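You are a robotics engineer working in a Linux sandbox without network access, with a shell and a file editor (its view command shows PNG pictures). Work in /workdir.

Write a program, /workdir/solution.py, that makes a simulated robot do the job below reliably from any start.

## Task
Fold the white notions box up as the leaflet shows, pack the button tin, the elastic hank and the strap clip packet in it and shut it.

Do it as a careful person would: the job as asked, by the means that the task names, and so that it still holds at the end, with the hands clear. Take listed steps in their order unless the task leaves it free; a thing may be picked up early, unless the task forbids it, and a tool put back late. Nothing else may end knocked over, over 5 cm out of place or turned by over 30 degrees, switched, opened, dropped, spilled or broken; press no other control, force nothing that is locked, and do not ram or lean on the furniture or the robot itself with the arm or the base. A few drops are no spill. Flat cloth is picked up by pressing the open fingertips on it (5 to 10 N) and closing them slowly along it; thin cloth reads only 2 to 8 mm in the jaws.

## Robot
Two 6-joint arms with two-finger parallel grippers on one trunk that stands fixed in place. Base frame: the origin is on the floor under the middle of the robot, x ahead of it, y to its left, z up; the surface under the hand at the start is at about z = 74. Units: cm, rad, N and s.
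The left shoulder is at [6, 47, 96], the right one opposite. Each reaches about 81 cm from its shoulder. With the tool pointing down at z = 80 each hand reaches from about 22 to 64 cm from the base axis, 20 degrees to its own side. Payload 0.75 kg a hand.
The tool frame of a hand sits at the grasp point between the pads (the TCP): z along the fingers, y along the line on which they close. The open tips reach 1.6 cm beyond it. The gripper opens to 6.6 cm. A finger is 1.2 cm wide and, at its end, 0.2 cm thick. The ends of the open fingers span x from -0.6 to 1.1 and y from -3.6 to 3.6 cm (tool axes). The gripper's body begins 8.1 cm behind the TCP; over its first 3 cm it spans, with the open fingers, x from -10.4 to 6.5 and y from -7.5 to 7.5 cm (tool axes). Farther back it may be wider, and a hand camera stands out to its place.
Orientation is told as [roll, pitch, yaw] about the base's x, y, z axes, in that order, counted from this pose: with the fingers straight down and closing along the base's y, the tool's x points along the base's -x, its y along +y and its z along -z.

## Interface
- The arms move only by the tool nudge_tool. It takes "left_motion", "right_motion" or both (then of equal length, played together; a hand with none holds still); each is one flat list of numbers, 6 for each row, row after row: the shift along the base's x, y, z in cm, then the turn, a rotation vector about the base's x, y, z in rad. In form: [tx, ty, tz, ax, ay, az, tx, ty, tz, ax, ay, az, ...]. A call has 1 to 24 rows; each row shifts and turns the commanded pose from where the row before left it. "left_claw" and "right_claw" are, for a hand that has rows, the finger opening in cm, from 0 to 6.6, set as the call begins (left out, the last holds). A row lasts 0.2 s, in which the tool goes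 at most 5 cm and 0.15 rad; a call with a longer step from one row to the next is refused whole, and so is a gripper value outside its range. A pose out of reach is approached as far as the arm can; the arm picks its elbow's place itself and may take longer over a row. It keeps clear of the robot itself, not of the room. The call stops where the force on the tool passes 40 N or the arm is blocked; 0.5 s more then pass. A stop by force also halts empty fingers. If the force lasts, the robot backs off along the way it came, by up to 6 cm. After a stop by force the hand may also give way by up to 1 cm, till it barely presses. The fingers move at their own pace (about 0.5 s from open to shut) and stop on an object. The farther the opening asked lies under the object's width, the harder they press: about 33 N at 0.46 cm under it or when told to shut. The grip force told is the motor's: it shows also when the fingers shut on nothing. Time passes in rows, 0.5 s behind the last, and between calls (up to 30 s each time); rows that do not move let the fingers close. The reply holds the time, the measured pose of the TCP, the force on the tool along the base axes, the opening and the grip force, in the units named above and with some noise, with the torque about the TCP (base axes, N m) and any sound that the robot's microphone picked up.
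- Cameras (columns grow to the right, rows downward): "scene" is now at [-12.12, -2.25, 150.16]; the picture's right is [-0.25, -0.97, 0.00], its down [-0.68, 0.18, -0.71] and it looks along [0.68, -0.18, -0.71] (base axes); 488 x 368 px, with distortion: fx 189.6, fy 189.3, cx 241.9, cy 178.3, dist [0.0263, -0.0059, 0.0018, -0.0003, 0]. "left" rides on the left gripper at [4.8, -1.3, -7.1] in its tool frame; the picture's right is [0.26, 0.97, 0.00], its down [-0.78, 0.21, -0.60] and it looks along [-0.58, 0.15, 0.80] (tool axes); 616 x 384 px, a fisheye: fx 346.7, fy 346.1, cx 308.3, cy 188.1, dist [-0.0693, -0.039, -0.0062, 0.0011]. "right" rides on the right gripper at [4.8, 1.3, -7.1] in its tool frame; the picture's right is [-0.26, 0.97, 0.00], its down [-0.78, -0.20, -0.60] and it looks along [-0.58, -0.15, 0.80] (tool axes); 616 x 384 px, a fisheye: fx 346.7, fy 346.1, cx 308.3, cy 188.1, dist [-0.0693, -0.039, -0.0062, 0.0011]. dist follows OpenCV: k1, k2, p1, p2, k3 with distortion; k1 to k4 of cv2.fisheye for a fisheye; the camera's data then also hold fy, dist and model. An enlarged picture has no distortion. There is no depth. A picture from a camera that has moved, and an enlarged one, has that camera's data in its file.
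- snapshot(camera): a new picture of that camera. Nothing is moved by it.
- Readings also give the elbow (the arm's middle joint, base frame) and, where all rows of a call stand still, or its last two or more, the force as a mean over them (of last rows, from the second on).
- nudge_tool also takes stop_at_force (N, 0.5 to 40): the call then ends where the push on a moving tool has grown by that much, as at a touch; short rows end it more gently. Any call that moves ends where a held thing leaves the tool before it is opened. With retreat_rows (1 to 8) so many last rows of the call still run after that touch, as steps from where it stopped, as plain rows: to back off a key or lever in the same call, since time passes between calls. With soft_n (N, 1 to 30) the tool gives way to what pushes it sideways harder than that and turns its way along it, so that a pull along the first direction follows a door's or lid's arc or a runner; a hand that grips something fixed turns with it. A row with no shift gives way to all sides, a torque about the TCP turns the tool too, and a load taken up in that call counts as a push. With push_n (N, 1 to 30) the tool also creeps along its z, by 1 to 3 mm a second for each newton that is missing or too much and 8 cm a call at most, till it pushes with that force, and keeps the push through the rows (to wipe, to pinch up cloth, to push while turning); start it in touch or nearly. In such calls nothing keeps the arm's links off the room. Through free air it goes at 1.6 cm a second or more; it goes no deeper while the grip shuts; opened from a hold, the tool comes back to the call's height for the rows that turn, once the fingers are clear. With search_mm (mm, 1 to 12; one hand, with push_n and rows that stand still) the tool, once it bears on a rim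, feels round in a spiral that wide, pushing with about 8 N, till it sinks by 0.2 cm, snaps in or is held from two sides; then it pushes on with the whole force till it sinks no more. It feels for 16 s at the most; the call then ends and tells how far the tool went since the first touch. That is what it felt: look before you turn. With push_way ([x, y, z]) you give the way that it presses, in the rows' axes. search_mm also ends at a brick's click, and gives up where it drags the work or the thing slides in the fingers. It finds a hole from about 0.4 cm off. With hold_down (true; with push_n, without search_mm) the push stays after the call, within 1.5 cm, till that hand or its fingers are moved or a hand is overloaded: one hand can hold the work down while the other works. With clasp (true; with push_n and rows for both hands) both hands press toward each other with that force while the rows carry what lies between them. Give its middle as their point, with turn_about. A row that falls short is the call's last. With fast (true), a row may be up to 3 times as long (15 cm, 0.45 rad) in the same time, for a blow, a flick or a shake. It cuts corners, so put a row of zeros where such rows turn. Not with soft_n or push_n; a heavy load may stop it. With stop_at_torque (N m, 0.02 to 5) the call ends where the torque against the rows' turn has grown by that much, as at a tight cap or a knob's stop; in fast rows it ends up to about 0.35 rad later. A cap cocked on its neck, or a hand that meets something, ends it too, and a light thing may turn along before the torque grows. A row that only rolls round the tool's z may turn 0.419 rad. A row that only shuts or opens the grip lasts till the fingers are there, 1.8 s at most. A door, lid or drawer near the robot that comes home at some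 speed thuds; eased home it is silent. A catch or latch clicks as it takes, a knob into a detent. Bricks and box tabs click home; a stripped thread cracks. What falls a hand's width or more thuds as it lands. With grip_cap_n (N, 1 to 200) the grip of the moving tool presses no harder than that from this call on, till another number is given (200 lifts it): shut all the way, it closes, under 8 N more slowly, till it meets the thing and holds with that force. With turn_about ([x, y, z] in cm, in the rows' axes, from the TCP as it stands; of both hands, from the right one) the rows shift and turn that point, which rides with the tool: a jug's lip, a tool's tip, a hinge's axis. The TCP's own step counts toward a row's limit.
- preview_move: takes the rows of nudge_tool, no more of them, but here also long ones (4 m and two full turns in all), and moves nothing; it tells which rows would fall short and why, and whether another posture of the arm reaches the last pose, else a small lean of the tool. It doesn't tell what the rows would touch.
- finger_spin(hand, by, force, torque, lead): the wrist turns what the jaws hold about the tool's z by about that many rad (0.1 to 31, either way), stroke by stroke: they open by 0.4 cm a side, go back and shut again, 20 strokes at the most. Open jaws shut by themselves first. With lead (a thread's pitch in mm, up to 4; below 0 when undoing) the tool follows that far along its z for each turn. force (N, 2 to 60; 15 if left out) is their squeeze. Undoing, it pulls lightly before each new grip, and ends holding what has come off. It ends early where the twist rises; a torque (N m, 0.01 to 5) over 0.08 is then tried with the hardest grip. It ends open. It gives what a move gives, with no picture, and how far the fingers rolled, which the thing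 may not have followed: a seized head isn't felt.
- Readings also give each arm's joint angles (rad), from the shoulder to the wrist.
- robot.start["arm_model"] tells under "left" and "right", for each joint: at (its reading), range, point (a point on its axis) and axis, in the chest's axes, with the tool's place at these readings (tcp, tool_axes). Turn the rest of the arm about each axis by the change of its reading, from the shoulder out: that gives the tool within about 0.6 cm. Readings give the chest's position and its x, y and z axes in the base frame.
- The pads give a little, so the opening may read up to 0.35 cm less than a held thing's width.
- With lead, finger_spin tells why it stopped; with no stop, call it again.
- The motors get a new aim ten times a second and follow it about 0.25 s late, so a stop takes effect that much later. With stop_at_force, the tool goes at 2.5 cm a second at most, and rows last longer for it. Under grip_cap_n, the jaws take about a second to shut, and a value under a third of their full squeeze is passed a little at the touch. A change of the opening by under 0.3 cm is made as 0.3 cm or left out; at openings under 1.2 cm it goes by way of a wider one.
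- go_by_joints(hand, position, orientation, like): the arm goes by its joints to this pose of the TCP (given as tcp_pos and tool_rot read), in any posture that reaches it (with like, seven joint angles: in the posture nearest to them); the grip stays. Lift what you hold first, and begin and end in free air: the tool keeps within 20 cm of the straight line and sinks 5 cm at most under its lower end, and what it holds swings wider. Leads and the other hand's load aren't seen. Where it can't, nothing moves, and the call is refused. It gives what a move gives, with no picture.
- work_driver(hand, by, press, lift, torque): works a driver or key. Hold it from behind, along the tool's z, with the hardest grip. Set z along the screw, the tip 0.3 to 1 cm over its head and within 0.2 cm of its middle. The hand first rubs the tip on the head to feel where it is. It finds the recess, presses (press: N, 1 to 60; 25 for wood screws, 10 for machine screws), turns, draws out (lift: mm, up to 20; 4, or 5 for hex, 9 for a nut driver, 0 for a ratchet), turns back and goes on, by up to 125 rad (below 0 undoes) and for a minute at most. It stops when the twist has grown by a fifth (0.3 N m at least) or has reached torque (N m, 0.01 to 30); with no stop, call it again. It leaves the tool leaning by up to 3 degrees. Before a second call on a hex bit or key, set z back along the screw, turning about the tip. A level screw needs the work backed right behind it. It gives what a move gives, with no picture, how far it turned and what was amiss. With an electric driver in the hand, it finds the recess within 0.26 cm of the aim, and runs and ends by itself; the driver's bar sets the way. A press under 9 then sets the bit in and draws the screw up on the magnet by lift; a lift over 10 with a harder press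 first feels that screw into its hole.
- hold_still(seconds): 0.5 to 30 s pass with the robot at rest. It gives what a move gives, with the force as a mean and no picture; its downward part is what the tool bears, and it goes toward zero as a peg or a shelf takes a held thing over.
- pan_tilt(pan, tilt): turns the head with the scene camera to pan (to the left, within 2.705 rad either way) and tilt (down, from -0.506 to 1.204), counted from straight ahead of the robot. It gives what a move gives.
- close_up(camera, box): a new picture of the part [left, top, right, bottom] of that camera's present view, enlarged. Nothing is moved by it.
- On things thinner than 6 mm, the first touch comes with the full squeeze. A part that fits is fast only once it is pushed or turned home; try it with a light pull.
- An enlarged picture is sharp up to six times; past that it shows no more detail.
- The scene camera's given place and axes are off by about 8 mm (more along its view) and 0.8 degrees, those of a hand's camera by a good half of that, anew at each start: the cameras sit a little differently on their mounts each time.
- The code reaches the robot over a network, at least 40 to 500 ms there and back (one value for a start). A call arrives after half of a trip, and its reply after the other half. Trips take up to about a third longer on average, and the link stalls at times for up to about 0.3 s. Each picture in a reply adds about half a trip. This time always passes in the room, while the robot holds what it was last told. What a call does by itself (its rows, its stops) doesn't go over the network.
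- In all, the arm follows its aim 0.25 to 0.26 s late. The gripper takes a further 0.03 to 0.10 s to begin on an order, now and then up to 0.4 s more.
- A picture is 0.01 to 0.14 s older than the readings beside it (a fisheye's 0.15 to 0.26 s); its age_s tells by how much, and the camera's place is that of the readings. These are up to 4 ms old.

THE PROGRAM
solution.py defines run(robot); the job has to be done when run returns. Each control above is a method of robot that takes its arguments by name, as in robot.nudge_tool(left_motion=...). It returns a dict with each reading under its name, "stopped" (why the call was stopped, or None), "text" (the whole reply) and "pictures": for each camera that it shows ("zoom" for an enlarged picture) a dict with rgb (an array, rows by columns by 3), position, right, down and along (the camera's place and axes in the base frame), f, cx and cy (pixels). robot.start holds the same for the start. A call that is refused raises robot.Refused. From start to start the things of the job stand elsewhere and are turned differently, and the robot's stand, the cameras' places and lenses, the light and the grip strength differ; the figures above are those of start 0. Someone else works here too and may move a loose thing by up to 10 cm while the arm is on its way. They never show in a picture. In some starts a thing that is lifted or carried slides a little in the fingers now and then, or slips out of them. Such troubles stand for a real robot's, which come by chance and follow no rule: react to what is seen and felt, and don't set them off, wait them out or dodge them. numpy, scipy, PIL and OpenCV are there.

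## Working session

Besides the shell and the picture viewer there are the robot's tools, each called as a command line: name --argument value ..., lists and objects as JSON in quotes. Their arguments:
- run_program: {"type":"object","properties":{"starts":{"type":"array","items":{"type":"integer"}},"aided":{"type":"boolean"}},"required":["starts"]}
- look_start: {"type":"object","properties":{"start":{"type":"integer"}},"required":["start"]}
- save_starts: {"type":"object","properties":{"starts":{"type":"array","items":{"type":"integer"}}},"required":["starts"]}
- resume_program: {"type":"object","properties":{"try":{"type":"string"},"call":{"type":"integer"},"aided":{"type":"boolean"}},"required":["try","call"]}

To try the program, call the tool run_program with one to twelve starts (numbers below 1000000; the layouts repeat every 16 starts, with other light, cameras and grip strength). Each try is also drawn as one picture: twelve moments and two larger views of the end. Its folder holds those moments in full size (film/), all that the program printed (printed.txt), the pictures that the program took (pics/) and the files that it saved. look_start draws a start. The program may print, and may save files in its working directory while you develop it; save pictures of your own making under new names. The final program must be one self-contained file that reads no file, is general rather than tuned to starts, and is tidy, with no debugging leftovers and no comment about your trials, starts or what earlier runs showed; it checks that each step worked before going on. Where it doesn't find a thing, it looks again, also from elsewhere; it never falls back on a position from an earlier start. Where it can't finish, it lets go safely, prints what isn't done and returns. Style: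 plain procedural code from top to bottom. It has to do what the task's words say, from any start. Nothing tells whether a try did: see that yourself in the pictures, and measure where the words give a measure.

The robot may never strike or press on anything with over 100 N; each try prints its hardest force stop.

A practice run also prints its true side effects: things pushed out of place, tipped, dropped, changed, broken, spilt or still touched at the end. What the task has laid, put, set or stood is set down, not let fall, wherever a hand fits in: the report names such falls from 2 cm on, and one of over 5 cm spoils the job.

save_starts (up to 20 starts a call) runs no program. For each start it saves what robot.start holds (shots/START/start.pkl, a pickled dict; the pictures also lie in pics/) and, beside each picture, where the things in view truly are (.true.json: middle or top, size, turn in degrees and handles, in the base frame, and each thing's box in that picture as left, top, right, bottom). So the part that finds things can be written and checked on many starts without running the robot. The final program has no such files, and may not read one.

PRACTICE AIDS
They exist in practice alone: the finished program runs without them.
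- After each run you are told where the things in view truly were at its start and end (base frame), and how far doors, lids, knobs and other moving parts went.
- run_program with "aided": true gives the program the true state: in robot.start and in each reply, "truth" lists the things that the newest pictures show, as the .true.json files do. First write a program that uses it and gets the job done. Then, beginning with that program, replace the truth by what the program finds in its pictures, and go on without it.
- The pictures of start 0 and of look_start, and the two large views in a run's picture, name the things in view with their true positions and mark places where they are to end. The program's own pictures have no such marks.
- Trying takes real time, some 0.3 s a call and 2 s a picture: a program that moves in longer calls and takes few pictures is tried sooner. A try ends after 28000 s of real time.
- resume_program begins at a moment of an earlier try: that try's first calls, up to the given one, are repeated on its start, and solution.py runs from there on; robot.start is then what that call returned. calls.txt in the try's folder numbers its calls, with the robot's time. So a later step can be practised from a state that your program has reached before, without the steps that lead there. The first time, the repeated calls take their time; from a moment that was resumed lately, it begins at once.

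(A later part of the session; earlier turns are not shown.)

```bash
cd /workdir; cat src/d_vision.py src/e_start.py
```

```text
# ---------------------------------------------------------------- cameras

MOUNT_AT = np.array([4.82, 1.28, -7.09])
MOUNT_AXES = np.array([[-0.2560, 0.9667, 0.0], [-0.7758, -0.2054, -0.5966], [-0.5767, -0.1528, 0.8026]]).T


def project(cam, points):
    """Pixels of points of the base frame."""
    d = np.atleast_2d(points) - cam['position']
    x, y, z = d @ cam['right'], d @ cam['down'], d @ cam['along']
    k = cam.get('dist')
    if cam.get('model') == 'fisheye':
        r = np.hypot(x, y) + 1e-12
        t = np.minimum(np.arctan2(r, z), 1.25)
        scale = t * (1 + k[0] * t ** 2 + k[1] * t ** 4 + k[2] * t ** 6 + k[3] * t ** 8) / r
        u, v = x * scale, y * scale
    else:
        u, v = x / z, y / z
        if cam.get('model') == 'radial':
            r2 = u * u + v * v
            scale = 1 + k[0] * r2 + k[1] * r2 ** 2 + k[4] * r2 ** 3
            u, v = (u * scale + 2 * k[2] * u * v + k[3] * (r2 + 2 * u * u),
                    v * scale + k[2] * (r2 + 2 * v * v) + 2 * k[3] * u * v)
    return np.column_stack([cam['cx'] + cam['f'] * u, cam['cy'] + cam.get('fy', cam['f']) * v])


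def placed(picture, position, axes):
    return dict(picture, position=position, right=axes[:, 0], down=axes[:, 1], along=axes[:, 2])


def in_view(cam, points, border=4):
    rows, cols = cam['rgb'].shape[:2]
    u, v = project(cam, points).T
    d = points - cam['position']
    ahead = d @ cam['along'] > 0.52 * np.linalg.norm(d, axis=1)
    return ahead & (u > border) & (u < cols - 1 - border) & (v > border) & (v < rows - 1 - border)


def hidden_by(solid, eye, points, margin):
    """Which of the sight lines to the points pass through the convex solid."""
    planes = ConvexHull(solid).equations
    start = planes[:, :3] @ eye + planes[:, 3] - margin
    rate = (points - eye) @ planes[:, :3].T
    t = -start / np.where(np.abs(rate) < 1e-9, 1e-9, rate)
    return np.where(rate < 0, t, 0).max(1).clip(0) < np.where(rate >= 0, t, 1).min(1).clip(None, 1)


def finger_solids(width):
    return [np.array([(x, side * (y + width / 2), z) for x, y, z in FINGER]) for side in (-1, 1)]


def robot_solids(hand):
    """Convex pieces of an arm and its hand, as they stand now."""
    p, R, _, points = chain(hand, read_joints(hand) + offset(hand))
    solids = [np.array(s) @ R.T + p for s in finger_solids(opening(hand)) + HAND_BODY]
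    cube = np.array(block((-4, 4), (-4, 4), (-4, 4)))
    return solids + [np.vstack([points[a] + cube, points[b] + cube]) for a, b in ((1, 2), (2, 4))]


def log_colours(picture, white=1.0):
    return np.log(cv2.GaussianBlur((picture['rgb'] / white).astype(np.float32), (0, 0), 0.7) + 8)


def shade(picture):
    """Log brightness in blue, less for what is warmer in colour than the white card, like its brown cut or wood."""
    red, _, blue = np.moveaxis(log_colours(picture), 2, 0)
    white = np.percentile((red - blue)[blue >= np.percentile(blue, 93)], 25)
    return blue - 1.5 * np.maximum(0, red - blue - white - 0.04)


def find_edges(image, at, normal, reach):
    """Along each normal, the best step from light to dark: its offset, its height and its light side."""
    offsets = np.arange(-reach - 2, reach + 2.1, 0.5)
    q = at[:, None] + offsets[None, :, None] * normal[:, None]
    line = map_coordinates(image, [q[..., 1], q[..., 0]], order=1, mode='nearest')
    drop, offsets = line[:, :-4] - line[:, 4:], offsets[2:-2]
    peak = (drop[:, 1:-1] >= drop[:, :-2]) & (drop[:, 1:-1] >= drop[:, 2:])
    k = (peak * np.minimum(drop[:, 1:-1], 0.35) * np.exp(-0.5 * (offsets[1:-1] / reach) ** 2)).argmax(1) + 1
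    i = np.arange(len(k))
    a, b, c = drop[i, k - 1], drop[i, k], drop[i, k + 1]
    between = 0.5 * np.clip(0.5 * (a - c) / (a - 2 * b + c - 1e-9), -1, 1)
    return offsets[k] + between, b * peak[i, k - 1], line[i, k - 1]


def edge_normals(cam, points, along, out):
    """Pixels of edge points and the normals there that point to the outer side."""
    at = project(cam, points)
    tangent = project(cam, points + 0.01 * along) - at
    normal = np.column_stack([tangent[:, 1], -tangent[:, 0]]) / (np.linalg.norm(tangent, axis=1)[:, None] + 1e-12)
    return at, normal * np.sign(((project(cam, points + 0.01 * out) - at) * normal).sum(1))[:, None]


def finger_edges(width):
    """Points on the outline of the open fingertips in the tool frame, and the ways along and into them."""
    points, along, inward = [], [], []
    for side in (-1, 1):
        for start, way, length, into in (((0.785, width / 2 + 0.2, 1.6), (0.229, 0.349, -1), 2.6, (-1, 0, 0)),
                                         ((-0.183, width / 2, 1.6), (-0.344, 0.09, -1), 2.6, (0, 1, 0)),
                                         ((-0.183, width / 2, 1.6), (1, 0, 0), 0.97, (0, 1, 0))):
            flip = np.array([1, side, 1])
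            for t in np.arange(0.15, length - 0.1, 0.12):
                points.append(flip * (np.array(start) + t * np.array(way)))
                along.append(flip * way)
                inward.append(flip * into)
    return np.array(points), np.array(along), np.array(inward)


def find_mount(hand, pictures):
    """Where the hand's camera sits, from the outline of the open fingers before the lightest that was seen behind them."""
    flip = np.diag([1.0, 1.0 if hand == 'right' else -1.0, 1.0])
    axes = flip @ MOUNT_AXES @ np.diag([flip[1, 1], 1.0, 1.0])
    points, along, inward = finger_edges(np.mean([picture['width'] for picture in pictures]))
    image = np.max([log_colours(picture).mean(2) for picture in pictures], axis=0)
    silhouette = np.maximum(image, np.percentile(image, 90) - 0.5)
    prior = np.diag(1 / np.array([0.3, 0.3, 0.7, 0.005, 0.005, 0.007]) ** 2)

    def camera(e):
        return placed(pictures[0], flip @ MOUNT_AT + axes @ e[:3], axes @ turn(e[3:]))

    e = np.zeros(6)
    for reach in (40, 40, 30, 18, 10, 5, 3, 2):
        at, normal = edge_normals(camera(e), points, along, inward)
        found, height, _ = find_edges(silhouette if reach > 5 else image, at, normal, reach)
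        target, scale = at + found[:, None] * normal, max(0.5, reach / 4)
        for _ in range(3):
            miss, *nudged = [((project(camera(e + d), points) - target) * normal).sum(1)
                             for d in [np.zeros(6), *(1e-5 * np.eye(6))]]
            J = (np.array(nudged) - miss).T / 1e-5
            weight = (height > 0.15) / (scale ** 2 + miss ** 2)
            e = e - np.linalg.solve(J.T @ (weight[:, None] * J) + prior, J.T @ (weight * miss) + prior @ e)
    if np.mean((height > 0.3) & (np.abs(miss) < 1)) < 0.75:
        raise Trouble(f'the {hand} camera does not show the fingers')
    return camera(e)['position'], axes @ turn(e[3:])


def take(camera):
    """A picture, with what is needed to work out where it was taken from."""
    picture = dict(note(S.robot.snapshot(camera=camera))['pictures'][camera], source=camera)
    picture['solids'] = [s for hand in HANDS if hand != camera for s in robot_solids(hand)]
    if camera == 'scene':
        S.overview = picture
    else:
        picture.update(joints=read_joints(camera), width=opening(camera))
    return picture


def take_close(centre, half_width):
    """An enlarged picture from the head camera, round a point of the base frame."""
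    cam = camera_of(S.overview, S.x)[0]
    u, v = project(cam, centre)[0]
    w = half_width * cam['f'] / ((centre - cam['position']) @ cam['along'])
    rows, cols = cam['rgb'].shape[:2]
    u, v = np.clip(u, w, cols - w), np.clip(v, 0.75 * w, rows - 0.75 * w)
    box = [int(u - w), int(v - 0.75 * w), int(u + w), int(v + 0.75 * w)]
    picture = dict(note(S.robot.close_up(camera='scene', box=box))['pictures']['zoom'], source='scene')
    picture['solids'] = [s for hand in HANDS for s in robot_solids(hand)]
    return picture


def take_box():
    return take_close(at_box([0, -7, 0]), 32)


def camera_of(picture, x, slack=0.0):
    """The camera of a picture as it truly stood, the own fingers before it, and the axes of its errors."""
    hand = picture['source']
    if hand == 'scene':
        position = picture['position'] + x[HEAD][:3]
        axes = turn(x[HEAD][3:]) @ np.column_stack([picture['right'], picture['down'], picture['along']])
        return placed(picture, position, axes), [], (np.eye(3), np.tile(position, (3, 1)))
    p, R, axes, points = chain(hand, picture['joints'] + x[OFFSET[hand]] + slack)
    at, mount = S.arm[hand].mount
    return placed(picture, p + R @ at, R @ mount), [s @ R.T + p for s in finger_solids(picture['width'])], (axes, points)


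# ---------------------------------------------------------------- seeing the box

SLACK = np.radians([0.12, 0.15, 0.25, 0.25, 0.3, 0.3])


def box_edges(picture, x, slack, margin):
    """The visible edge points: their numbers, places on their panels, pixels and normals towards the dark side."""
    cam, fingers, _ = camera_of(picture, x, slack)
    frames = panel_frames(x[PLACE], x[FOLDS])
    seen, local, along, dark = seen_edges(frames, cam['position'])
    points = carried(frames, EDGE_PANEL, local)
    seen &= in_view(cam, points)
    for solid in fingers:
        seen &= ~hidden_by(solid, cam['position'], points, margin)
    for solid in picture['solids']:
        seen &= ~hidden_by(solid, cam['position'], points, margin + 0.2)
    return (np.flatnonzero(seen), local[seen], *edge_normals(cam, points[seen], along[seen], dark[seen]))


def edge_rates(picture, x, slack, which, local, normal):
    """Pixels of edge points, how they move along their normals with each unknown, and pixels per cm."""
    cam, _, (axes, pivots) = camera_of(picture, x, slack)
    frames = panel_frames(x[PLACE], x[FOLDS])
    panels = EDGE_PANEL[which]
    points = carried(frames, panels, local)
    at = project(cam, points)
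    slope = np.column_stack([((project(cam, points + 1e-3 * e) - at) * normal).sum(1) * 1e3 for e in np.eye(3)])

    def about(axes, pivots):
        return np.einsum('nki,ni->nk', np.cross(axes[None], points[:, None] - pivots[None]), slope)

    J = np.zeros((len(points), len(x) + 6))
    J[:, :2] = slope[:, :2]
    J[:, 2:3] = about(UP[None], frames[1][:1])
    hinges = np.einsum('kij,kj->ki', frames[0], HINGE)
    J[:, FOLDS] = about(hinges, carried(frames, np.arange(len(NAMES)), PIVOT)) * CARRIES[panels]
    if picture['source'] == 'scene':
        J[:, HEAD] = -np.hstack([slope, about(axes, pivots)])
    else:
        J[:, OFFSET[picture['source']]] = J[:, -6:] = -about(axes, pivots)
    return at, J, np.linalg.norm(slope, axis=1)


def fit_box(picture, start, reach):
    """Fit the belief to a picture from a first guess, searching this many pixels for each edge."""
    size = len(S.x)
    mean = np.r_[S.x, np.zeros(6)]
    prior = np.zeros((size + 6, size + 6))
    prior[:size, :size] = np.linalg.inv(S.cov)
    prior[size:, size:] = np.diag(SLACK ** -2)
    z = np.r_[start, np.zeros(6)]
    image = shade(picture)
    lit = np.percentile(image, 97) - 1.2
    fit = SimpleNamespace(share=0.0, count=0, score=-np.inf, picture=picture)
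    for reach in [r for r in (40, 30, 20, 12, 8, 5, 3, 2, 2) if r <= reach]:
        which, local, at, normal = box_edges(picture, z[:size], z[size:], 0.1 + 0.01 * reach)
        if len(which) < 25:
            return fit
        found, height, light = find_edges(image, at, normal, reach)
        target, clear = at + found[:, None] * normal, (height > 0.12) & (light > lit)
        for _ in range(3):
            at, J, zoom = edge_rates(picture, z[:size], z[size:], which, local, normal)
            miss = ((at - target) * normal).sum(1)
            spread = np.hypot(max(0.4, reach / 4), 0.025 * zoom)
            weight = clear / (spread ** 2 + miss ** 2) / 6
            information = J.T @ (weight[:, None] * J) + prior
            z = z - np.linalg.solve(information, J.T @ (weight * miss) + prior @ (z - mean))
    fit.x, fit.slack, fit.cov = z[:size], z[size:], np.linalg.inv(information)[:size, :size]
    fit.which, fit.at, fit.good = which, at, clear & (np.abs(miss) < 2.4 * spread)
    fit.share, fit.count = fit.good.mean(), fit.good.sum()
    fit.surprise = np.sqrt((z - mean) @ prior @ (z - mean))
    fit.score = fit.count - (~fit.good).sum() - fit.surprise ** 2
    return fit


def shows(fit, name):
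    """Whether a fit rests on enough edge points of a panel and of those that hang on it."""
    good = fit.good[CARRIES[EDGE_PANEL[fit.which], NAMES.index(name)]]
    return good.sum() >= 6 and good.mean() > 0.6


def best_fit(picture, guesses=({},), tries=14):
    """The best of several fits. They start from guesses of some folds' angles and from places strewn widely."""
    for name, angle in guesses[0].items():
        expect(name, angle, 40)
    narrow = np.ones(len(S.x))
    narrow[[FOLDS.start + NAMES.index(name) for name in guesses[0]]] = 0.15
    strew = narrow[:, None] * np.linalg.cholesky(S.cov) @ np.random.default_rng(0).standard_normal((len(S.x), tries))
    best = None
    for n in range(tries):
        start = S.x + strew[:, n] * (n >= len(guesses))
        for name, angle in guesses[n % len(guesses)].items():
            start[FOLDS.start + NAMES.index(name)] += np.radians(angle - fold(name))
        fit = fit_box(picture, start, 30)
        if best is None or fit.score > best.score:
            best = fit
        if n + 1 >= len(guesses) and best.share > 0.88 and best.surprise < 4 and all(shows(best, k) for k in guesses[0]):
            break
    return best


def accept(fit):
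    """Believe a fit. A camera's first fit also tells, by the card's colour, what white looks like to it."""
    S.x, S.cov, source = fit.x, fit.cov, fit.picture['source']
    if source in HANDS:
        S.arm[source].slack = fit.slack
    if source not in S.white:
        light = np.moveaxis(cv2.dilate(fit.picture['rgb'], np.ones((5, 5))), 2, 0)
        card = np.median([map_coordinates(c, fit.at[fit.good].T[::-1], order=0) for c in light], axis=1)
        S.white[source] = card / card[1]


GRID = 0.5
GRID_CORNER = np.array([5.0, -65.0])
GRID_SHAPE = (150, 260)


def from_above(cam, image, level):
    """An image resampled on a grid at this height: rows run along x, columns along y."""
    cells = np.indices(GRID_SHAPE).reshape(2, -1).T * GRID + GRID_CORNER
    pixels = project(cam, np.column_stack([cells, np.full(len(cells), level)])).astype(np.float32)
    return cv2.remap(image, pixels.reshape(*GRID_SHAPE, 2), None, cv2.INTER_LINEAR)


def cover(shapes, eye, level):
    """The cells of the grid that these outlines cover for the eye."""
    mask = np.zeros(GRID_SHAPE, np.uint8)
    for points in shapes:
        flat = eye[:2] + (points - eye)[:, :2] * ((level - eye[2]) / (points[:, 2:] - eye[2]))
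        cells = ((flat - GRID_CORNER) / GRID)[:, ::-1]
        cv2.fillConvexPoly(mask, cv2.convexHull((cells * 16).astype(np.int32)), 1, shift=4)
    return mask


def box_outlines(place):
    Rs, ts = panel_frames(place, S.x[FOLDS])
    return [np.array(PANELS[name][3]) @ Rs[k][:, :2].T + ts[k] for k, name in enumerate(NAMES)]


def search_box(picture, swing, within):
    """The place at which the box's outline matches a picture of the head camera best."""
    cam, level = camera_of(picture, S.x)[0], TABLE + 2 * HALF
    image = from_above(cam, shade(picture), level)
    dark, light = np.percentile(image[50:100, 70:190], [25, 85])
    image = np.clip((image - (dark + light) / 2) / (light - dark), -0.35, 0.35)
    image[cover(picture['solids'], cam['position'], level) > 0] = 0
    spectrum = np.fft.rfft2(image)
    shifts = np.stack(np.meshgrid(*[np.fft.fftfreq(n, 1 / n) * GRID for n in GRID_SHAPE], indexing='ij'), -1)
    best = (-np.inf, None)
    for yaw in S.x[2] + np.radians(np.arange(-swing, swing + 1, 2.0)):
        mask = cover(box_outlines(np.r_[S.x[:2], yaw]), cam['position'], level).astype(np.float32)
        rim = mask - cv2.GaussianBlur(mask, (0, 0), 3)
        score = np.fft.irfft2(spectrum * np.conj(np.fft.rfft2(rim)), GRID_SHAPE)
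        score[np.linalg.norm(shifts, axis=2) > within] = -np.inf
        if score.max() > best[0]:
            best = (score.max(), np.r_[S.x[:2] + shifts.reshape(-1, 2)[score.argmax()], yaw])
    return best[1]


def find_box(guesses=({},), swing=30, within=14):
    """Find the box with the head camera, wherever near its last place it now lies."""
    S.x[PLACE] = search_box(take('scene'), swing, within)
    loosen(2.0)
    fit = best_fit(take_box(), guesses)
    if fit.share < 0.6 or fit.count < 60:
        return False
    accept(fit)
    return True


def study(picture, guesses=({},)):
    """Bring the belief up to date from a picture. Returns the fit, or None if the box isn't seen."""
    fit = best_fit(picture, guesses)
    if fit.share < 0.78:
        before = S.x.copy(), S.cov.copy()
        again = best_fit(picture, guesses) if find_box(guesses) else fit
        if again.score > fit.score:
            fit = again
        else:
            S.x, S.cov = before
    if fit.share < 0.6 or fit.count < 40:
        return None
    accept(fit)
    return fit


def see_box():
    """Bring the box's place up to date with the head camera."""
    loosen(0.5, 1.0)
    if not study(take_box()):
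        raise Trouble('the box is not to be seen')
# ---------------------------------------------------------------- getting about

SIGN = {'left': 1, 'right': -1}
SHOULDER = {hand: np.array([6.0, 47.0 * SIGN[hand], 96.0]) for hand in HANDS}
WORK_PLACE = np.array([38.0, 3.5, 0.0])
FREE_SPOT = (4.0, -5.5)


def leaning(hand, point, lean):
    """Tool axes that lean by this many degrees towards the hand's shoulder, with the wrist not rolled."""
    away = unit((point - SHOULDER[hand]) * [1, 1, 0])
    return tool_axes(away * np.sin(np.radians(lean)) - UP * np.cos(np.radians(lean)), np.cross(UP, away))


def tip_pose(point, R):
    return point - R @ TIP, R


def raised(pose, by):
    return pose[0] + by * UP, pose[1]


def rise(hand, height):
    """Go straight up until the fingertips are this high over the table."""
    pose = pose_aimed(hand)
    missing = TABLE + height - (pose[0] + pose[1] @ TIP)[2]
    if missing > 0.3:
        glide(hand, [raised(pose, missing)], 2.0, push=0)
        in_free_air(hand)


def go(hand, pose, claw=None, height=9.0):
    """Swing the hand to a pose in free air by way of this height, over whatever stands between."""
    rise(hand, height)
    missing = max(0.0, TABLE + height - (pose[0] + pose[1] @ TIP)[2])
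    stopped = travel({hand: raised(pose, missing)}, None if claw is None else {hand: claw})
    if missing and not stopped:
        stopped = glide(hand, [pose], 2.0)
        in_free_air(hand)
    if stopped:
        raise Trouble(f'the {hand} hand was stopped on its way')


def park(*hands):
    for hand in hands:
        rise(hand, 9.0)
    travel({hand: (np.array([28.0, 36.0 * SIGN[hand], 100.0]), tool_axes(-UP, [0, 1, 0])) for hand in hands})


# ---------------------------------------------------------------- getting ready

def get_ready():
    """Find the blank, and learn from looks at it where each hand truly is."""
    travel({hand: (np.array([28.0, 36.0 * SIGN[hand], 100.0]), tool_axes(-UP, [0, 1, 0])) for hand in HANDS},
           dict.fromkeys(HANDS, OPEN))
    for pan in (0.0, 0.25, -0.25):
        note(S.robot.pan_tilt(pan=pan, tilt=0.9))
        S.x[PLACE] = 42.0, 3.0, 0.0
        if find_box(swing=70, within=25):
            break
    else:
        raise Trouble('the flat box is not to be seen')
    for hand in HANDS:
        s, pictures = SIGN[hand], []
        for point, fingers, closing in (([36, 8 * s, 94], [0.15, -0.25 * s, -1], [s, 0.6, 0]),
                                        ([36, 4 * s, 84], [0.2, -0.35 * s, -1], [s, 0.6, 0]),
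                                        ([33, 6 * s, 82], [0.05, -0.1 * s, -1], [0, 1, 0]),
                                        ([40, 4 * s, 82], [0.3, -0.5 * s, -1], [s, -0.4, 0])):
            travel({hand: tip_pose(np.array(point, float), tool_axes(fingers, closing))})
            pictures.append(take(hand))
        park(hand)
        S.arm[hand].mount = find_mount(hand, pictures)
        if sum(study(picture) is not None for picture in pictures) < 2:
            raise Trouble(f'the {hand} hand does not see the box')
    for item in THINGS:
        find_thing(item)


def lies_at(place, within):
    return np.linalg.norm(S.x[:2] - place[:2]) < within and abs(S.x[2] - place[2]) < 0.06 * within


def slide_box(goal=WORK_PLACE):
    """Press a fingertip on each end of the box and slide it to where both hands reach all of it.

    A finger that has only a short way to go presses lightly, so that the card turns under it.
    """
    on_floor = FREE_SPOT if is_packed(HANK) else (4.0, 1.5)
    spots = {'left': on_floor if fold('front wall') > 5 else (0.0, 11.0), 'right': (0.0, -22.0)}

    def spot(hand, place):
        return turn(UP * place[2]) @ [*spots[hand], 0.0] + [*place[:2], TABLE + 2 * HALF]

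    def paths(points, pace):
        return {hand: line_path(hand, [tip_pose(p, axes[hand]) for p in points(hand)], pace) for hand in HANDS}

    for attempt in range(7):
        if lies_at(goal, 1.0 if attempt < 4 else 2.0):
            return park(*HANDS)
        clear_the_way(goal)
        start = S.x[PLACE].copy()
        axes = {hand: easiest(hand, [leaning(hand, spot(hand, start), lean) for lean in (0, 8, 16, 24, 32)],
                              lambda R: [tip_pose(spot(hand, place), R) for place in (start, goal)]) for hand in HANDS}
        travel({hand: tip_pose(spot(hand, start) + 6.5 * UP, axes[hand]) for hand in HANDS}, dict.fromkeys(HANDS, 0.0))
        loosen(0.2)
        if not study(take_box()) or not lies_at(start, 1.5):
            continue
        start = S.x[PLACE].copy()
        ways = {hand: spot(hand, goal) - spot(hand, start) for hand in HANDS}
        longest = max(np.linalg.norm(way) for way in ways.values())
        pushes = {hand: (5.5 * way - max(3 * longest, 10 * np.linalg.norm(way)) * UP) / longest for hand, way in ways.items()}
        drive(paths(lambda hand: [spot(hand, start)], 1.2))
        drive(paths(lambda hand: [spot(hand, start)] * 3, 1.0), pushes={hand: pushes[hand] * UP for hand in HANDS})
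        drive(paths(lambda hand: [spot(hand, p) for p in np.linspace(start, goal, int(longest / 0.7) + 3)], 3.0), pushes=pushes)
        for h in HANDS: show(h, 'slid')
        drive(paths(lambda hand: [spot(hand, goal)] * 2 + [spot(hand, goal) + 6.5 * UP], 1.5), pushes=dict.fromkeys(HANDS, 0))
        for hand in HANDS:
            in_free_air(hand)
        S.x[PLACE] = goal
        loosen(2.0)
        study(take_box())
    raise Trouble('the box does not slide into reach')
```

```bash
cd /workdir; cat src/f_crease.py src/g_ears.py src/h_front.py
```

```text
# ---------------------------------------------------------------- holding the card down

PRESS = 27.0


def on_panel(name, point, angles=None):
    """Where a point of the flat blank, given with its height over the card's middle, is, or is at other fold angles."""
    folds = np.radians([(angles or {}).get(n, fold(n)) for n in NAMES])
    Rs, ts = panel_frames(S.x[PLACE], folds)
    return Rs[NAMES.index(name)] @ np.asarray(point, float) + ts[NAMES.index(name)]


def press_down(hand):
    """Press where the hand stands, and correct the press by what the motors feel."""
    if not glide(hand, [pose_aimed(hand)] * 4, push=-20 * UP):
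        missing = np.clip(PRESS - S.reading[hand + '_force'][2], -5, 14)
        glide(hand, [pose_aimed(hand)] * 3, push=-(20 + missing) * UP)


def hold_down(hand, spot, height=0.45, lean=0.7):
    """Press the shut fingertips on a spot of the box, leaning clear of the other hand, which then lets go."""
    if S.holder == hand:
        if spot == S.spot:
            return
        let_up()
    pose = box_pose([*spot, height], [0, -lean * SIGN[hand], -1], [0, 1, 0])
    go(hand, raised(pose, 1.5), 0.0)
    settle(hand, raised(pose, 1.5), 0.3)
    glide(hand, [pose], 0.7)
    press_down(hand)
    if S.holder:
        let_up()
    S.holder, S.spot = hand, spot


def keep_holding():
    """Make sure that the box is held, and bring the press back, which a stop of the other hand takes away."""
    if np.linalg.norm(in_box(tip_now(S.holder))[:2] - S.spot) > 3.0 or not lies_at(WORK_PLACE, 3.0):
        raise Trouble('the box has been moved')
    if not S.arm[S.holder].push.any():
        press_down(S.holder)


def let_up():
    hand, S.holder = S.holder, None
    glide(hand, [pose_aimed(hand)] * 3 + [raised(pose_aimed(hand), 3.0)], 1.5, push=0)
    in_free_air(hand)
    park(hand)


# ---------------------------------------------------------------- folding a panel up

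KEPT = 0.6


def crease_job(hand, name, at, reach, closing, pitch=0.0, base=0.0):
    """The hand meets the crease at this point, closing this way and pitched so; the edge lies that far out.

    The front wall has the inner wall standing off it at an angle; its own length is then the base.
    """
    return SimpleNamespace(hand=hand, name=name, at=np.array(at), reach=reach, closing=closing, pitch=pitch, base=base)


def section(job):
    """Where the hand meets a crease, on the table, and the level way out across it."""
    return at_box([*job.at, 0]), box_axes() @ np.r_[PANELS[job.name][2], 0.0]


def ray(angle):
    return np.array([np.cos(np.radians(angle)), np.sin(np.radians(angle))])


def slope(job, angle):
    """How steeply the card stands at its edge when it is pushed to this angle of the crease."""
    bent = fold('wall top') + fold('inner wall') + np.clip(2.5 * (angle - fold(job.name)), 0, 18)
    return angle + bent * (job.base > 0)


def on_face(job, angle, from_edge=0.0):
    """A point on the card's outer face in the section across its crease: outwards, and up from the table."""
    steep = slope(job, angle)
    return np.array([0, HALF]) + job.base * ray(angle) + (job.reach - from_edge) * ray(steep) + HALF * ray(steep - 90)


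def finger_corner(job, width=OPEN):
    """The corner of the outer finger's pad that is lowest, or else nearest to the card, in the tool frame."""
    (cx, cy), (ox, oy) = job.closing, PANELS[job.name][2]
    corner = np.sign(job.pitch or cx * oy - cy * ox)
    return np.array([TIP[0] - 0.5 * corner, np.sign(cx * ox + cy * oy) * width / 2, TIP[2]])


def finger_pose(job, place, roll=-8.0, width=OPEN):
    """The pose with the outer fingertip at a place of the section and the hand rolled inwards about the crease."""
    point, out = section(job)
    R = tool_axes(-UP, box_axes() @ np.r_[job.closing, 0.0]) @ turn([0, np.radians(job.pitch), 0])
    R = turn(np.cross(out, UP) * np.radians(roll)) @ R
    return point + place[0] * out + place[1] * UP - R @ finger_corner(job, width), R


def finger_place(job, side=1):
    """Where in the section the outer fingertip is, or with a side of -1 the inner one."""
    point, out = section(job)
    off = tip_now(job.hand, finger_corner(job, side * opening(job.hand))) - point
    return np.array([off @ out, off[2]])


def come_down(hand, pose):
    """Bring the open hand from over a pose to just above it."""
    glide(hand, [raised(pose, max(1.0, pose_aimed(hand)[0][2] - pose[0][2])), raised(pose, 1.0)], 1.5, OPEN)
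    in_free_air(hand)
    settle(hand, raised(pose, 1.0))


def play(job, steps):
    """Play steps of the section, each a place of the outer fingertip, its push and the hand's roll."""
    out = section(job)[1]
    return follow(job.hand, [(finger_pose(job, place, roll), force[0] * out + force[1] * UP) for place, force, roll in steps])


def meet_edge(job, place, force, roll):
    """Come down outside the card's edge and push against it."""
    hand, outside, down = job.hand, place + [0.6, 0], np.array([0, -5.0 * (place[1] < 0.1)])
    come_down(hand, finger_pose(job, outside, roll))
    return play(job, [(outside + [0, 0.5], 0 * down, roll)] + [(outside, down, roll)] * 2
                + [(outside + t * (place - outside), down + t * force, roll) for t in (0.3, 0.6, 1, 1)])


def leave_edge(job):
    outside = finger_place(job) + [1.5, 0]
    glide(job.hand, [finger_pose(job, outside), finger_pose(job, [outside[0], max(6.5, outside[1] + 3)])], 1.5, push=0)
    in_free_air(job.hand)


def push_against_holder(job, poses, down, inwards):
    """Press down and push across the crease, while the holding hand pushes back so that the box doesn't slide."""
    out = section(job)[1]
    return drive({job.hand: line_path(job.hand, poses, 3.0), S.holder: line_path(S.holder, [pose_aimed(S.holder)], 3.0)},
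                 pushes={job.hand: -down * UP - inwards * out, S.holder: S.arm[S.holder].push * UP + 0.55 * inwards * out})


def pinch_edge_up(job, effort):
    """Pinch a flat panel's edge against a fingertip that is pressed on the card, and roll the hand to lift it.

    The pressed fingertip's friction backs only a part of the squeeze that the edge needs; the arm adds the rest.
    Tells whether the arm was overloaded.
    """
    hand, across = job.hand, abs(np.dot(job.closing, PANELS[job.name][2]))
    stopped = meet_edge(job, np.array([job.reach, 0.0]), np.array([-7.0 * effort, 0.0]), -6)
    trace(job, 'met')
    inner = np.array([finger_place(job, -1)[0], 2 * HALF])
    press = 22 + np.clip(6 - S.reading[hand + '_force'][2], 0, 9)

    def pose(roll):
        width = OPEN - max(0, roll) / 60
        return finger_pose(job, inner + across * width * ray(roll), roll, width)

    stopped = stopped or push_against_holder(job, [pose(roll) for roll in range(-6, 1)], effort * press, effort * 15)
    trace(job, 'pressed')
    stopped = stopped or glide(hand, [pose(roll) for roll in (0.5, 1, *range(2, 23, 2))], 3.0, OPEN - 2.4, grip_cap_n=20)
    trace(job, 'rolled')
    push_against_holder(job, [pose_aimed(hand)], 0, 0)
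    glide(hand, [raised(pose_aimed(hand), 0.2)], 3.0, OPEN)
    glide(hand, [raised(pose(10), 1.0), raised(pose(-8), 6.5)], 2.0)
    in_free_air(hand)
    return bool(stopped)


def lift_edge(job, goal, inwards):
    """Push a fingertip against a flat panel's cut edge and take it up by friction till the crease breaks."""
    steps = [(on_face(job, angle), min(angle * 1.8, 25) / job.reach * ray(angle + 90) - inwards * ray(angle), min(angle / 2 - 6, 15))
             for angle in goal * np.linspace(0, 1, 17) ** 1.4]
    if not meet_edge(job, *steps[0]):
        trace(job, 'at edge')
        play(job, steps)
    trace(job, f'to {steps[-1][0]}', D.peek)
    leave_edge(job)


def sweep_step(job, angle, start):
    """The step for a panel that stood at the start angle and is now at this one.

    The pad first takes the panel's edge along by friction; the fingertip then gets under the panel's face.
    """
    steep, edge = slope(job, angle), on_face(job, angle)
    under = np.interp(steep, [45, 80], [min(1.1, on_face(job, start)[1]), 1.1])
    share = np.interp(steep, [70, 90], [0, 1])
    place = (1 - share) * (edge - [0, under]) + share * on_face(job, angle, 1.1)
    lever = edge + share * (place - edge)
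    torque = np.clip(angle - start, 0, 18 + 0.07 * angle)
    force = torque / (lever @ lever) * np.array([-lever[1], lever[0]]) - np.interp(steep, [20, 80], [8, 1]) * unit(lever)
    return place, force, np.interp(angle, [30, 70], [-8, -22 if job.base else -8])


def sweep(job, goal):
    """Fold a panel to the goal with the outer finger, keep it there till the crease has set, and let it go."""
    start = fold(job.name)
    stopped = meet_edge(job, *sweep_step(job, start, start))
    trace(job, 'at edge')
    angles = np.linspace(start, goal, int((goal - start) * (job.base + job.reach) / 25) + 2)[1:]
    for part in (np.array_split(angles, 5) if D.peek else [angles]):
        stopped = stopped or play(job, [sweep_step(job, angle, start) for angle in part])
        trace(job, f'to {part[-1]:.0f} {sweep_step(job, part[-1], start)[0]}')
    if not stopped:
        note(S.robot.hold_still(seconds=12))
        trace(job, 'held', True)
        play(job, [sweep_step(job, angle, angle) for angle in np.linspace(goal, KEPT * goal - 15, 8)])
    leave_edge(job)


def inspect(hand, poses, guesses):
    """See some folds, which should be near one of the guesses, from the first of these poses that shows them."""
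    loosen(0.5, 2.0)
    for pose in poses:
        glide(hand, [pose], 2.0, OPEN)
        in_free_air(hand)
        fit = study(take(hand), guesses)
        if fit and all(shows(fit, name) for name in guesses[0]):
            return
    raise Trouble(f'the {" and ".join(guesses[0])} is not to be seen')


def look_at_crease(job, *angles):
    views = (([0.5, 6.5], -8), ([3.0, 10.0], 8), ([5.0, 9.0], -16), ([0.0, 14.0], -12), ([-2.0, 9.0], 4))
    inspect(job.hand, [finger_pose(job, *view) for view in views], [{job.name: angle} for angle in angles])


def skewed(job):
    """The job with the jaws turned aside so far that the wrist has room to roll them about the crease."""
    jobs = [SimpleNamespace(**dict(vars(job), closing=unit(np.add(job.closing, (0, skew))))) for skew in (0, 0.2, 0.35)]
    return easiest(job.hand, jobs, lambda j: [finger_pose(j, [j.reach, max(0, roll / 10)], roll) for roll in range(-8, 23, 5)], 0.15)


def approach(job):
    go(job.hand, finger_pose(job, [0.5, 6.5]), OPEN)
    look_at_crease(job, fold(job.name))


def crease(job, least, goal):
    """Fold a panel so far beyond upright that it springs back to no less than the least angle."""
    job, effort = skewed(job), 1.0
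    approach(job)
    for _ in range(10):
        start = fold(job.name)
        if start >= least:
            return
        keep_holding()
        if on_face(job, start)[1] < 0.45:
            effort = 0.87 * effort if pinch_edge_up(job, effort) else min(1.1, 1.05 * effort)
            look_at_crease(job, 12, 0, 25)
        else:
            sweep(job, goal)
            for ear in (name for name in NAMES if PANELS[name][0] == job.name and fold(name) < 30):
                expect(ear, -12, 12)
            look_at_crease(job, KEPT * goal, start, 70, 50, 30, 110)
            if 60 < fold(job.name) < least:
                goal += (least + 3 - fold(job.name)) / KEPT
    raise Trouble(f'the {job.name} does not stay folded')


NEAR_SIDE = crease_job('left', 'near side', (-8.15, 4), 4.2, (-1, 0), 16)
FAR_SIDE = crease_job('left', 'far side', (8.15, 4), 4.2, (-1, 0), 16)
WHOLE_BLANK = crease_job('left', 'near side', (8.15, 4), 20.5, (-1, 0), 16)


def tilt_blank():
    """Start the far side's crease with little force: press that side down and lift the blank by its near edge."""
    hold_down('right', (10.2, -3))
    approach(NEAR_SIDE)
    keep_holding()
    lift_edge(WHOLE_BLANK, 45, 10)
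    let_up()
    expect('near side', fold('near side'), 6)
    go('left', finger_pose(FAR_SIDE, [0.5, 6.5]), OPEN)
    look_at_crease(FAR_SIDE, 18, 0, 30)


def fold_sides():
    for _ in range(3):
        if fold('far side') < 7 and fold('near side') < 30:
            tilt_blank()
    hold_down('right', (0, -4))
    crease(NEAR_SIDE, 86, 148)
    crease(FAR_SIDE, 86, 157)




# ---------------------------------------------------------------- the ears

FORK = 0.9


def ear_pose(hand, name, angle, lead=0.0):
    """The pose with an ear, which stands at this angle, between the fingertips."""
    side, end = np.sign(PANELS[name][1])
    tip = on_panel(name, [9.9 * side, 12.0 * end, lead], {name: angle})
    turned = np.radians(min(5 + 0.8 * angle, 125))
    free_end = box_axes() @ [-side * np.sin(turned), end * np.cos(turned), 0]
    fingers = leaning(hand, tip, 9)[:, 2]
    return tip_pose(tip, tool_axes(fingers, np.cross(fingers, free_end)))


def turn_ear(hand, name, goal):
    """Take an ear loosely between the fingers and turn it inwards, low down, so that its wall doesn't give way."""
    start = fold(name)
    pose = ear_pose(hand, name, start)
    go(hand, raised(pose, 3.6), 3.0, 6.5)
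    settle(hand, raised(pose, 3.6), 0.25)
    stopped = glide(hand, [pose], 1.0)
    stopped = stopped or glide(hand, [ear_pose(hand, name, angle, 0.2) for angle in np.linspace(start, goal, 24)], 2.0, FORK)
    if not stopped:
        note(S.robot.hold_still(seconds=12))
        peek(tag='held')
        glide(hand, [ear_pose(hand, name, angle) for angle in np.linspace(goal, KEPT * goal, 10)], 2.0, 1.8)
    rise(hand, 6.5)


def look_at_ear(hand, name, *angles):
    across = box_axes() @ [*np.sign(PANELS[name][1]) * [-1, 1], 0]
    p, R = ear_pose(hand, name, angles[0])
    poses = [(p + aside * across + height * UP, R) for aside, height in ((2.5, 5), (4.5, 8), (-1, 11))]
    go(hand, poses[0], OPEN, 6.5)
    inspect(hand, poses, [{name: angle} for angle in angles])


def fold_ear(hand, name, least=81, goal=149):
    look_at_ear(hand, name, fold(name))
    for _ in range(5):
        start = fold(name)
        if start >= least:
            return
        keep_holding()
        turn_ear(hand, name, goal)
        expect(PANELS[name][0], 84, 5)
        look_at_ear(hand, name, 85, start, 60, 35, 105)
        if 60 < fold(name) < least:
            goal = min(165, goal + (least + 4 - fold(name)) / KEPT)
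    raise Trouble(f'the {name} does not stay folded')


def fold_ears():
    for hand, holder, spot, end in (('left', 'right', (0, -4), 'front'), ('right', 'left', (0, 4), 'back')):
        hold_down(holder, spot)
        for side in ('near', 'far'):
            fold_ear(hand, f'{side} {end} ear')


def set_sides_upright():
    """Turning the ears lets the side walls sag outwards; push them back until the ears rest on the floor."""
    hold_down('right', (0, -4))
    for job in (NEAR_SIDE, FAR_SIDE):
        approach(job)
        for goal in (97, 101):
            if fold(job.name) < 86:
                keep_holding()
                sweep(job, goal)
                look_at_crease(job, 89)
        if fold(job.name) < 80:
            raise Trouble(f'the {job.name} does not stand upright')


# ---------------------------------------------------------------- the front wall

FRONT = ('front wall', 'wall top', 'inner wall')
FRONT_LIFT = crease_job('left', 'wall top', (0, 12.95), 4.65, (0, 1))
FRONT_SWEEP = crease_job('left', 'front wall', (0, 8.65), 4.65, (0, 1), base=4.3)


def look_at_front(*guesses):
    poses = [finger_pose(FRONT_SWEEP, place, roll) for place, roll in (([7, 10], -12), ([10, 12], -25), ([4, 15], -10))]
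    go('left', poses[0], OPEN, 10.0)
    inspect('left', poses, [dict(zip(FRONT, angles)) for angles in guesses])


def roll_pose(angles, width, gap=0.0):
    """The pose with the inner fingertip on the inner wall's outer face, for these angles of the three creases."""
    point = on_panel('inner wall', [0, 16.5, -HALF - gap], dict(zip(FRONT, angles)))
    lean = np.radians(np.interp(sum(angles), [200, 260], [20, 0]))
    R = box_axes() @ tool_axes([0, -np.sin(lean), -np.cos(lean)], [0, 1, 0])
    corner = np.array([TIP[0], -width / 2 - np.interp(sum(angles), [150, 200], [0.2, 0]), TIP[2]])
    return point - R @ corner, R


def astride(width, height):
    """The pose with the outer finger against the upright front wall."""
    return box_pose([0, 8.75 - width / 2, height], -UP, [0, 1, 0])


def roll_over():
    """Push the inner wall over the ears with one finger, get the other behind the front wall, and shut them."""
    start = np.array([fold(name) for name in FRONT])
    pose = roll_pose(start, 4.4, 0.8)
    glide('left', [raised(pose, 4.0)], 2.0, 4.4)
    in_free_air('left')
    settle('left', raised(pose, 4.0), 0.25)
    upright = np.array([90, min(90, start[1] + 14), start[2] + 7])
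    way = np.vstack([np.linspace(start, upright, 10), np.linspace(upright, [90, 90, max(28, upright[2])], 14)])
    glide('left', [pose], 1.0)
    glide('left', [roll_pose(angles, 4.4) for angles in way], 1.0)
    glide('left', [astride(3.5, height) for height in (3.4, 2.8, 2.3)], 1.0, 3.5, -9 * UP)
    glide('left', [astride(2.6, height) for height in (1.8, 1.3, 0.9)], 1.0, 2.6, -6 * UP)
    glide('left', [astride(2.6, 0.55)] * 3, 1.0, push=0)
    for _ in range(3):
        glide('left', [astride(1.0, 0.55)] * 10, 1.0, 0.0, grip_cap_n=200)
        show('left', f'g {S.reading["left_grasp_force"]}'); peek((0, 6, 2))
        if opening('left') < 1.1:
            return True
    return False


def seat_tabs():
    """Draw the lightly shut fingers down the double wall, so that the inner wall's tabs click into their slots."""
    clicks = S.clicks
    for cap in (10, 14, 7):
        glide('left', [pose_aimed('left')] * 3, 1.0, 1.5)
        glide('left', [astride(1.0, 2.7)], 1.0)
        glide('left', [astride(1.0, 2.7)] * 6, 1.0, 0.0, grip_cap_n=cap)
        glide('left', [astride(1.0, 2.7)] * 2 + [astride(1.0, 1.6)], 0.25, push=-(10 + cap) * UP)
        show('left', f'g {S.reading["left_grasp_force"]}'); peek((0, 6, 2))
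        glide('left', [pose_now('left')] * 3, 1.0, push=0)
        if S.clicks >= clicks + 2:
            break
    return S.clicks > clicks


def fold_front():
    hold_down('right', (0, -4))
    look_at_front(tuple(fold(name) for name in FRONT))
    for _ in range(9):
        start = tuple(fold(name) for name in FRONT)
        keep_holding()
        if on_face(FRONT_SWEEP, start[0])[1] < 0.45:
            lift_edge(FRONT_LIFT, 52, 12)
            look_at_front((0, 18, 0), (0, 0, 0), (12, 0, 0), (0, 0, 22))
        elif start[0] < 35:
            sweep(FRONT_SWEEP, 92)
            look_at_front((50, 18, 0), (30, 40, 0), start)
        else:
            clicks = S.clicks
            if roll_over():
                seat_tabs()
            glide('left', [pose_aimed('left')] * 3, 1.0, 3.0)
            rise('left', 9.0)
            if S.clicks > clicks:
                for name, angle in zip(FRONT, (89.5, 82, 98)):
                    expect(name, angle, 1)
                return let_up()
            look_at_front((50, 55, 55), (50, 55, 30), start)
    raise Trouble('the tabs of the front wall do not click home')
```

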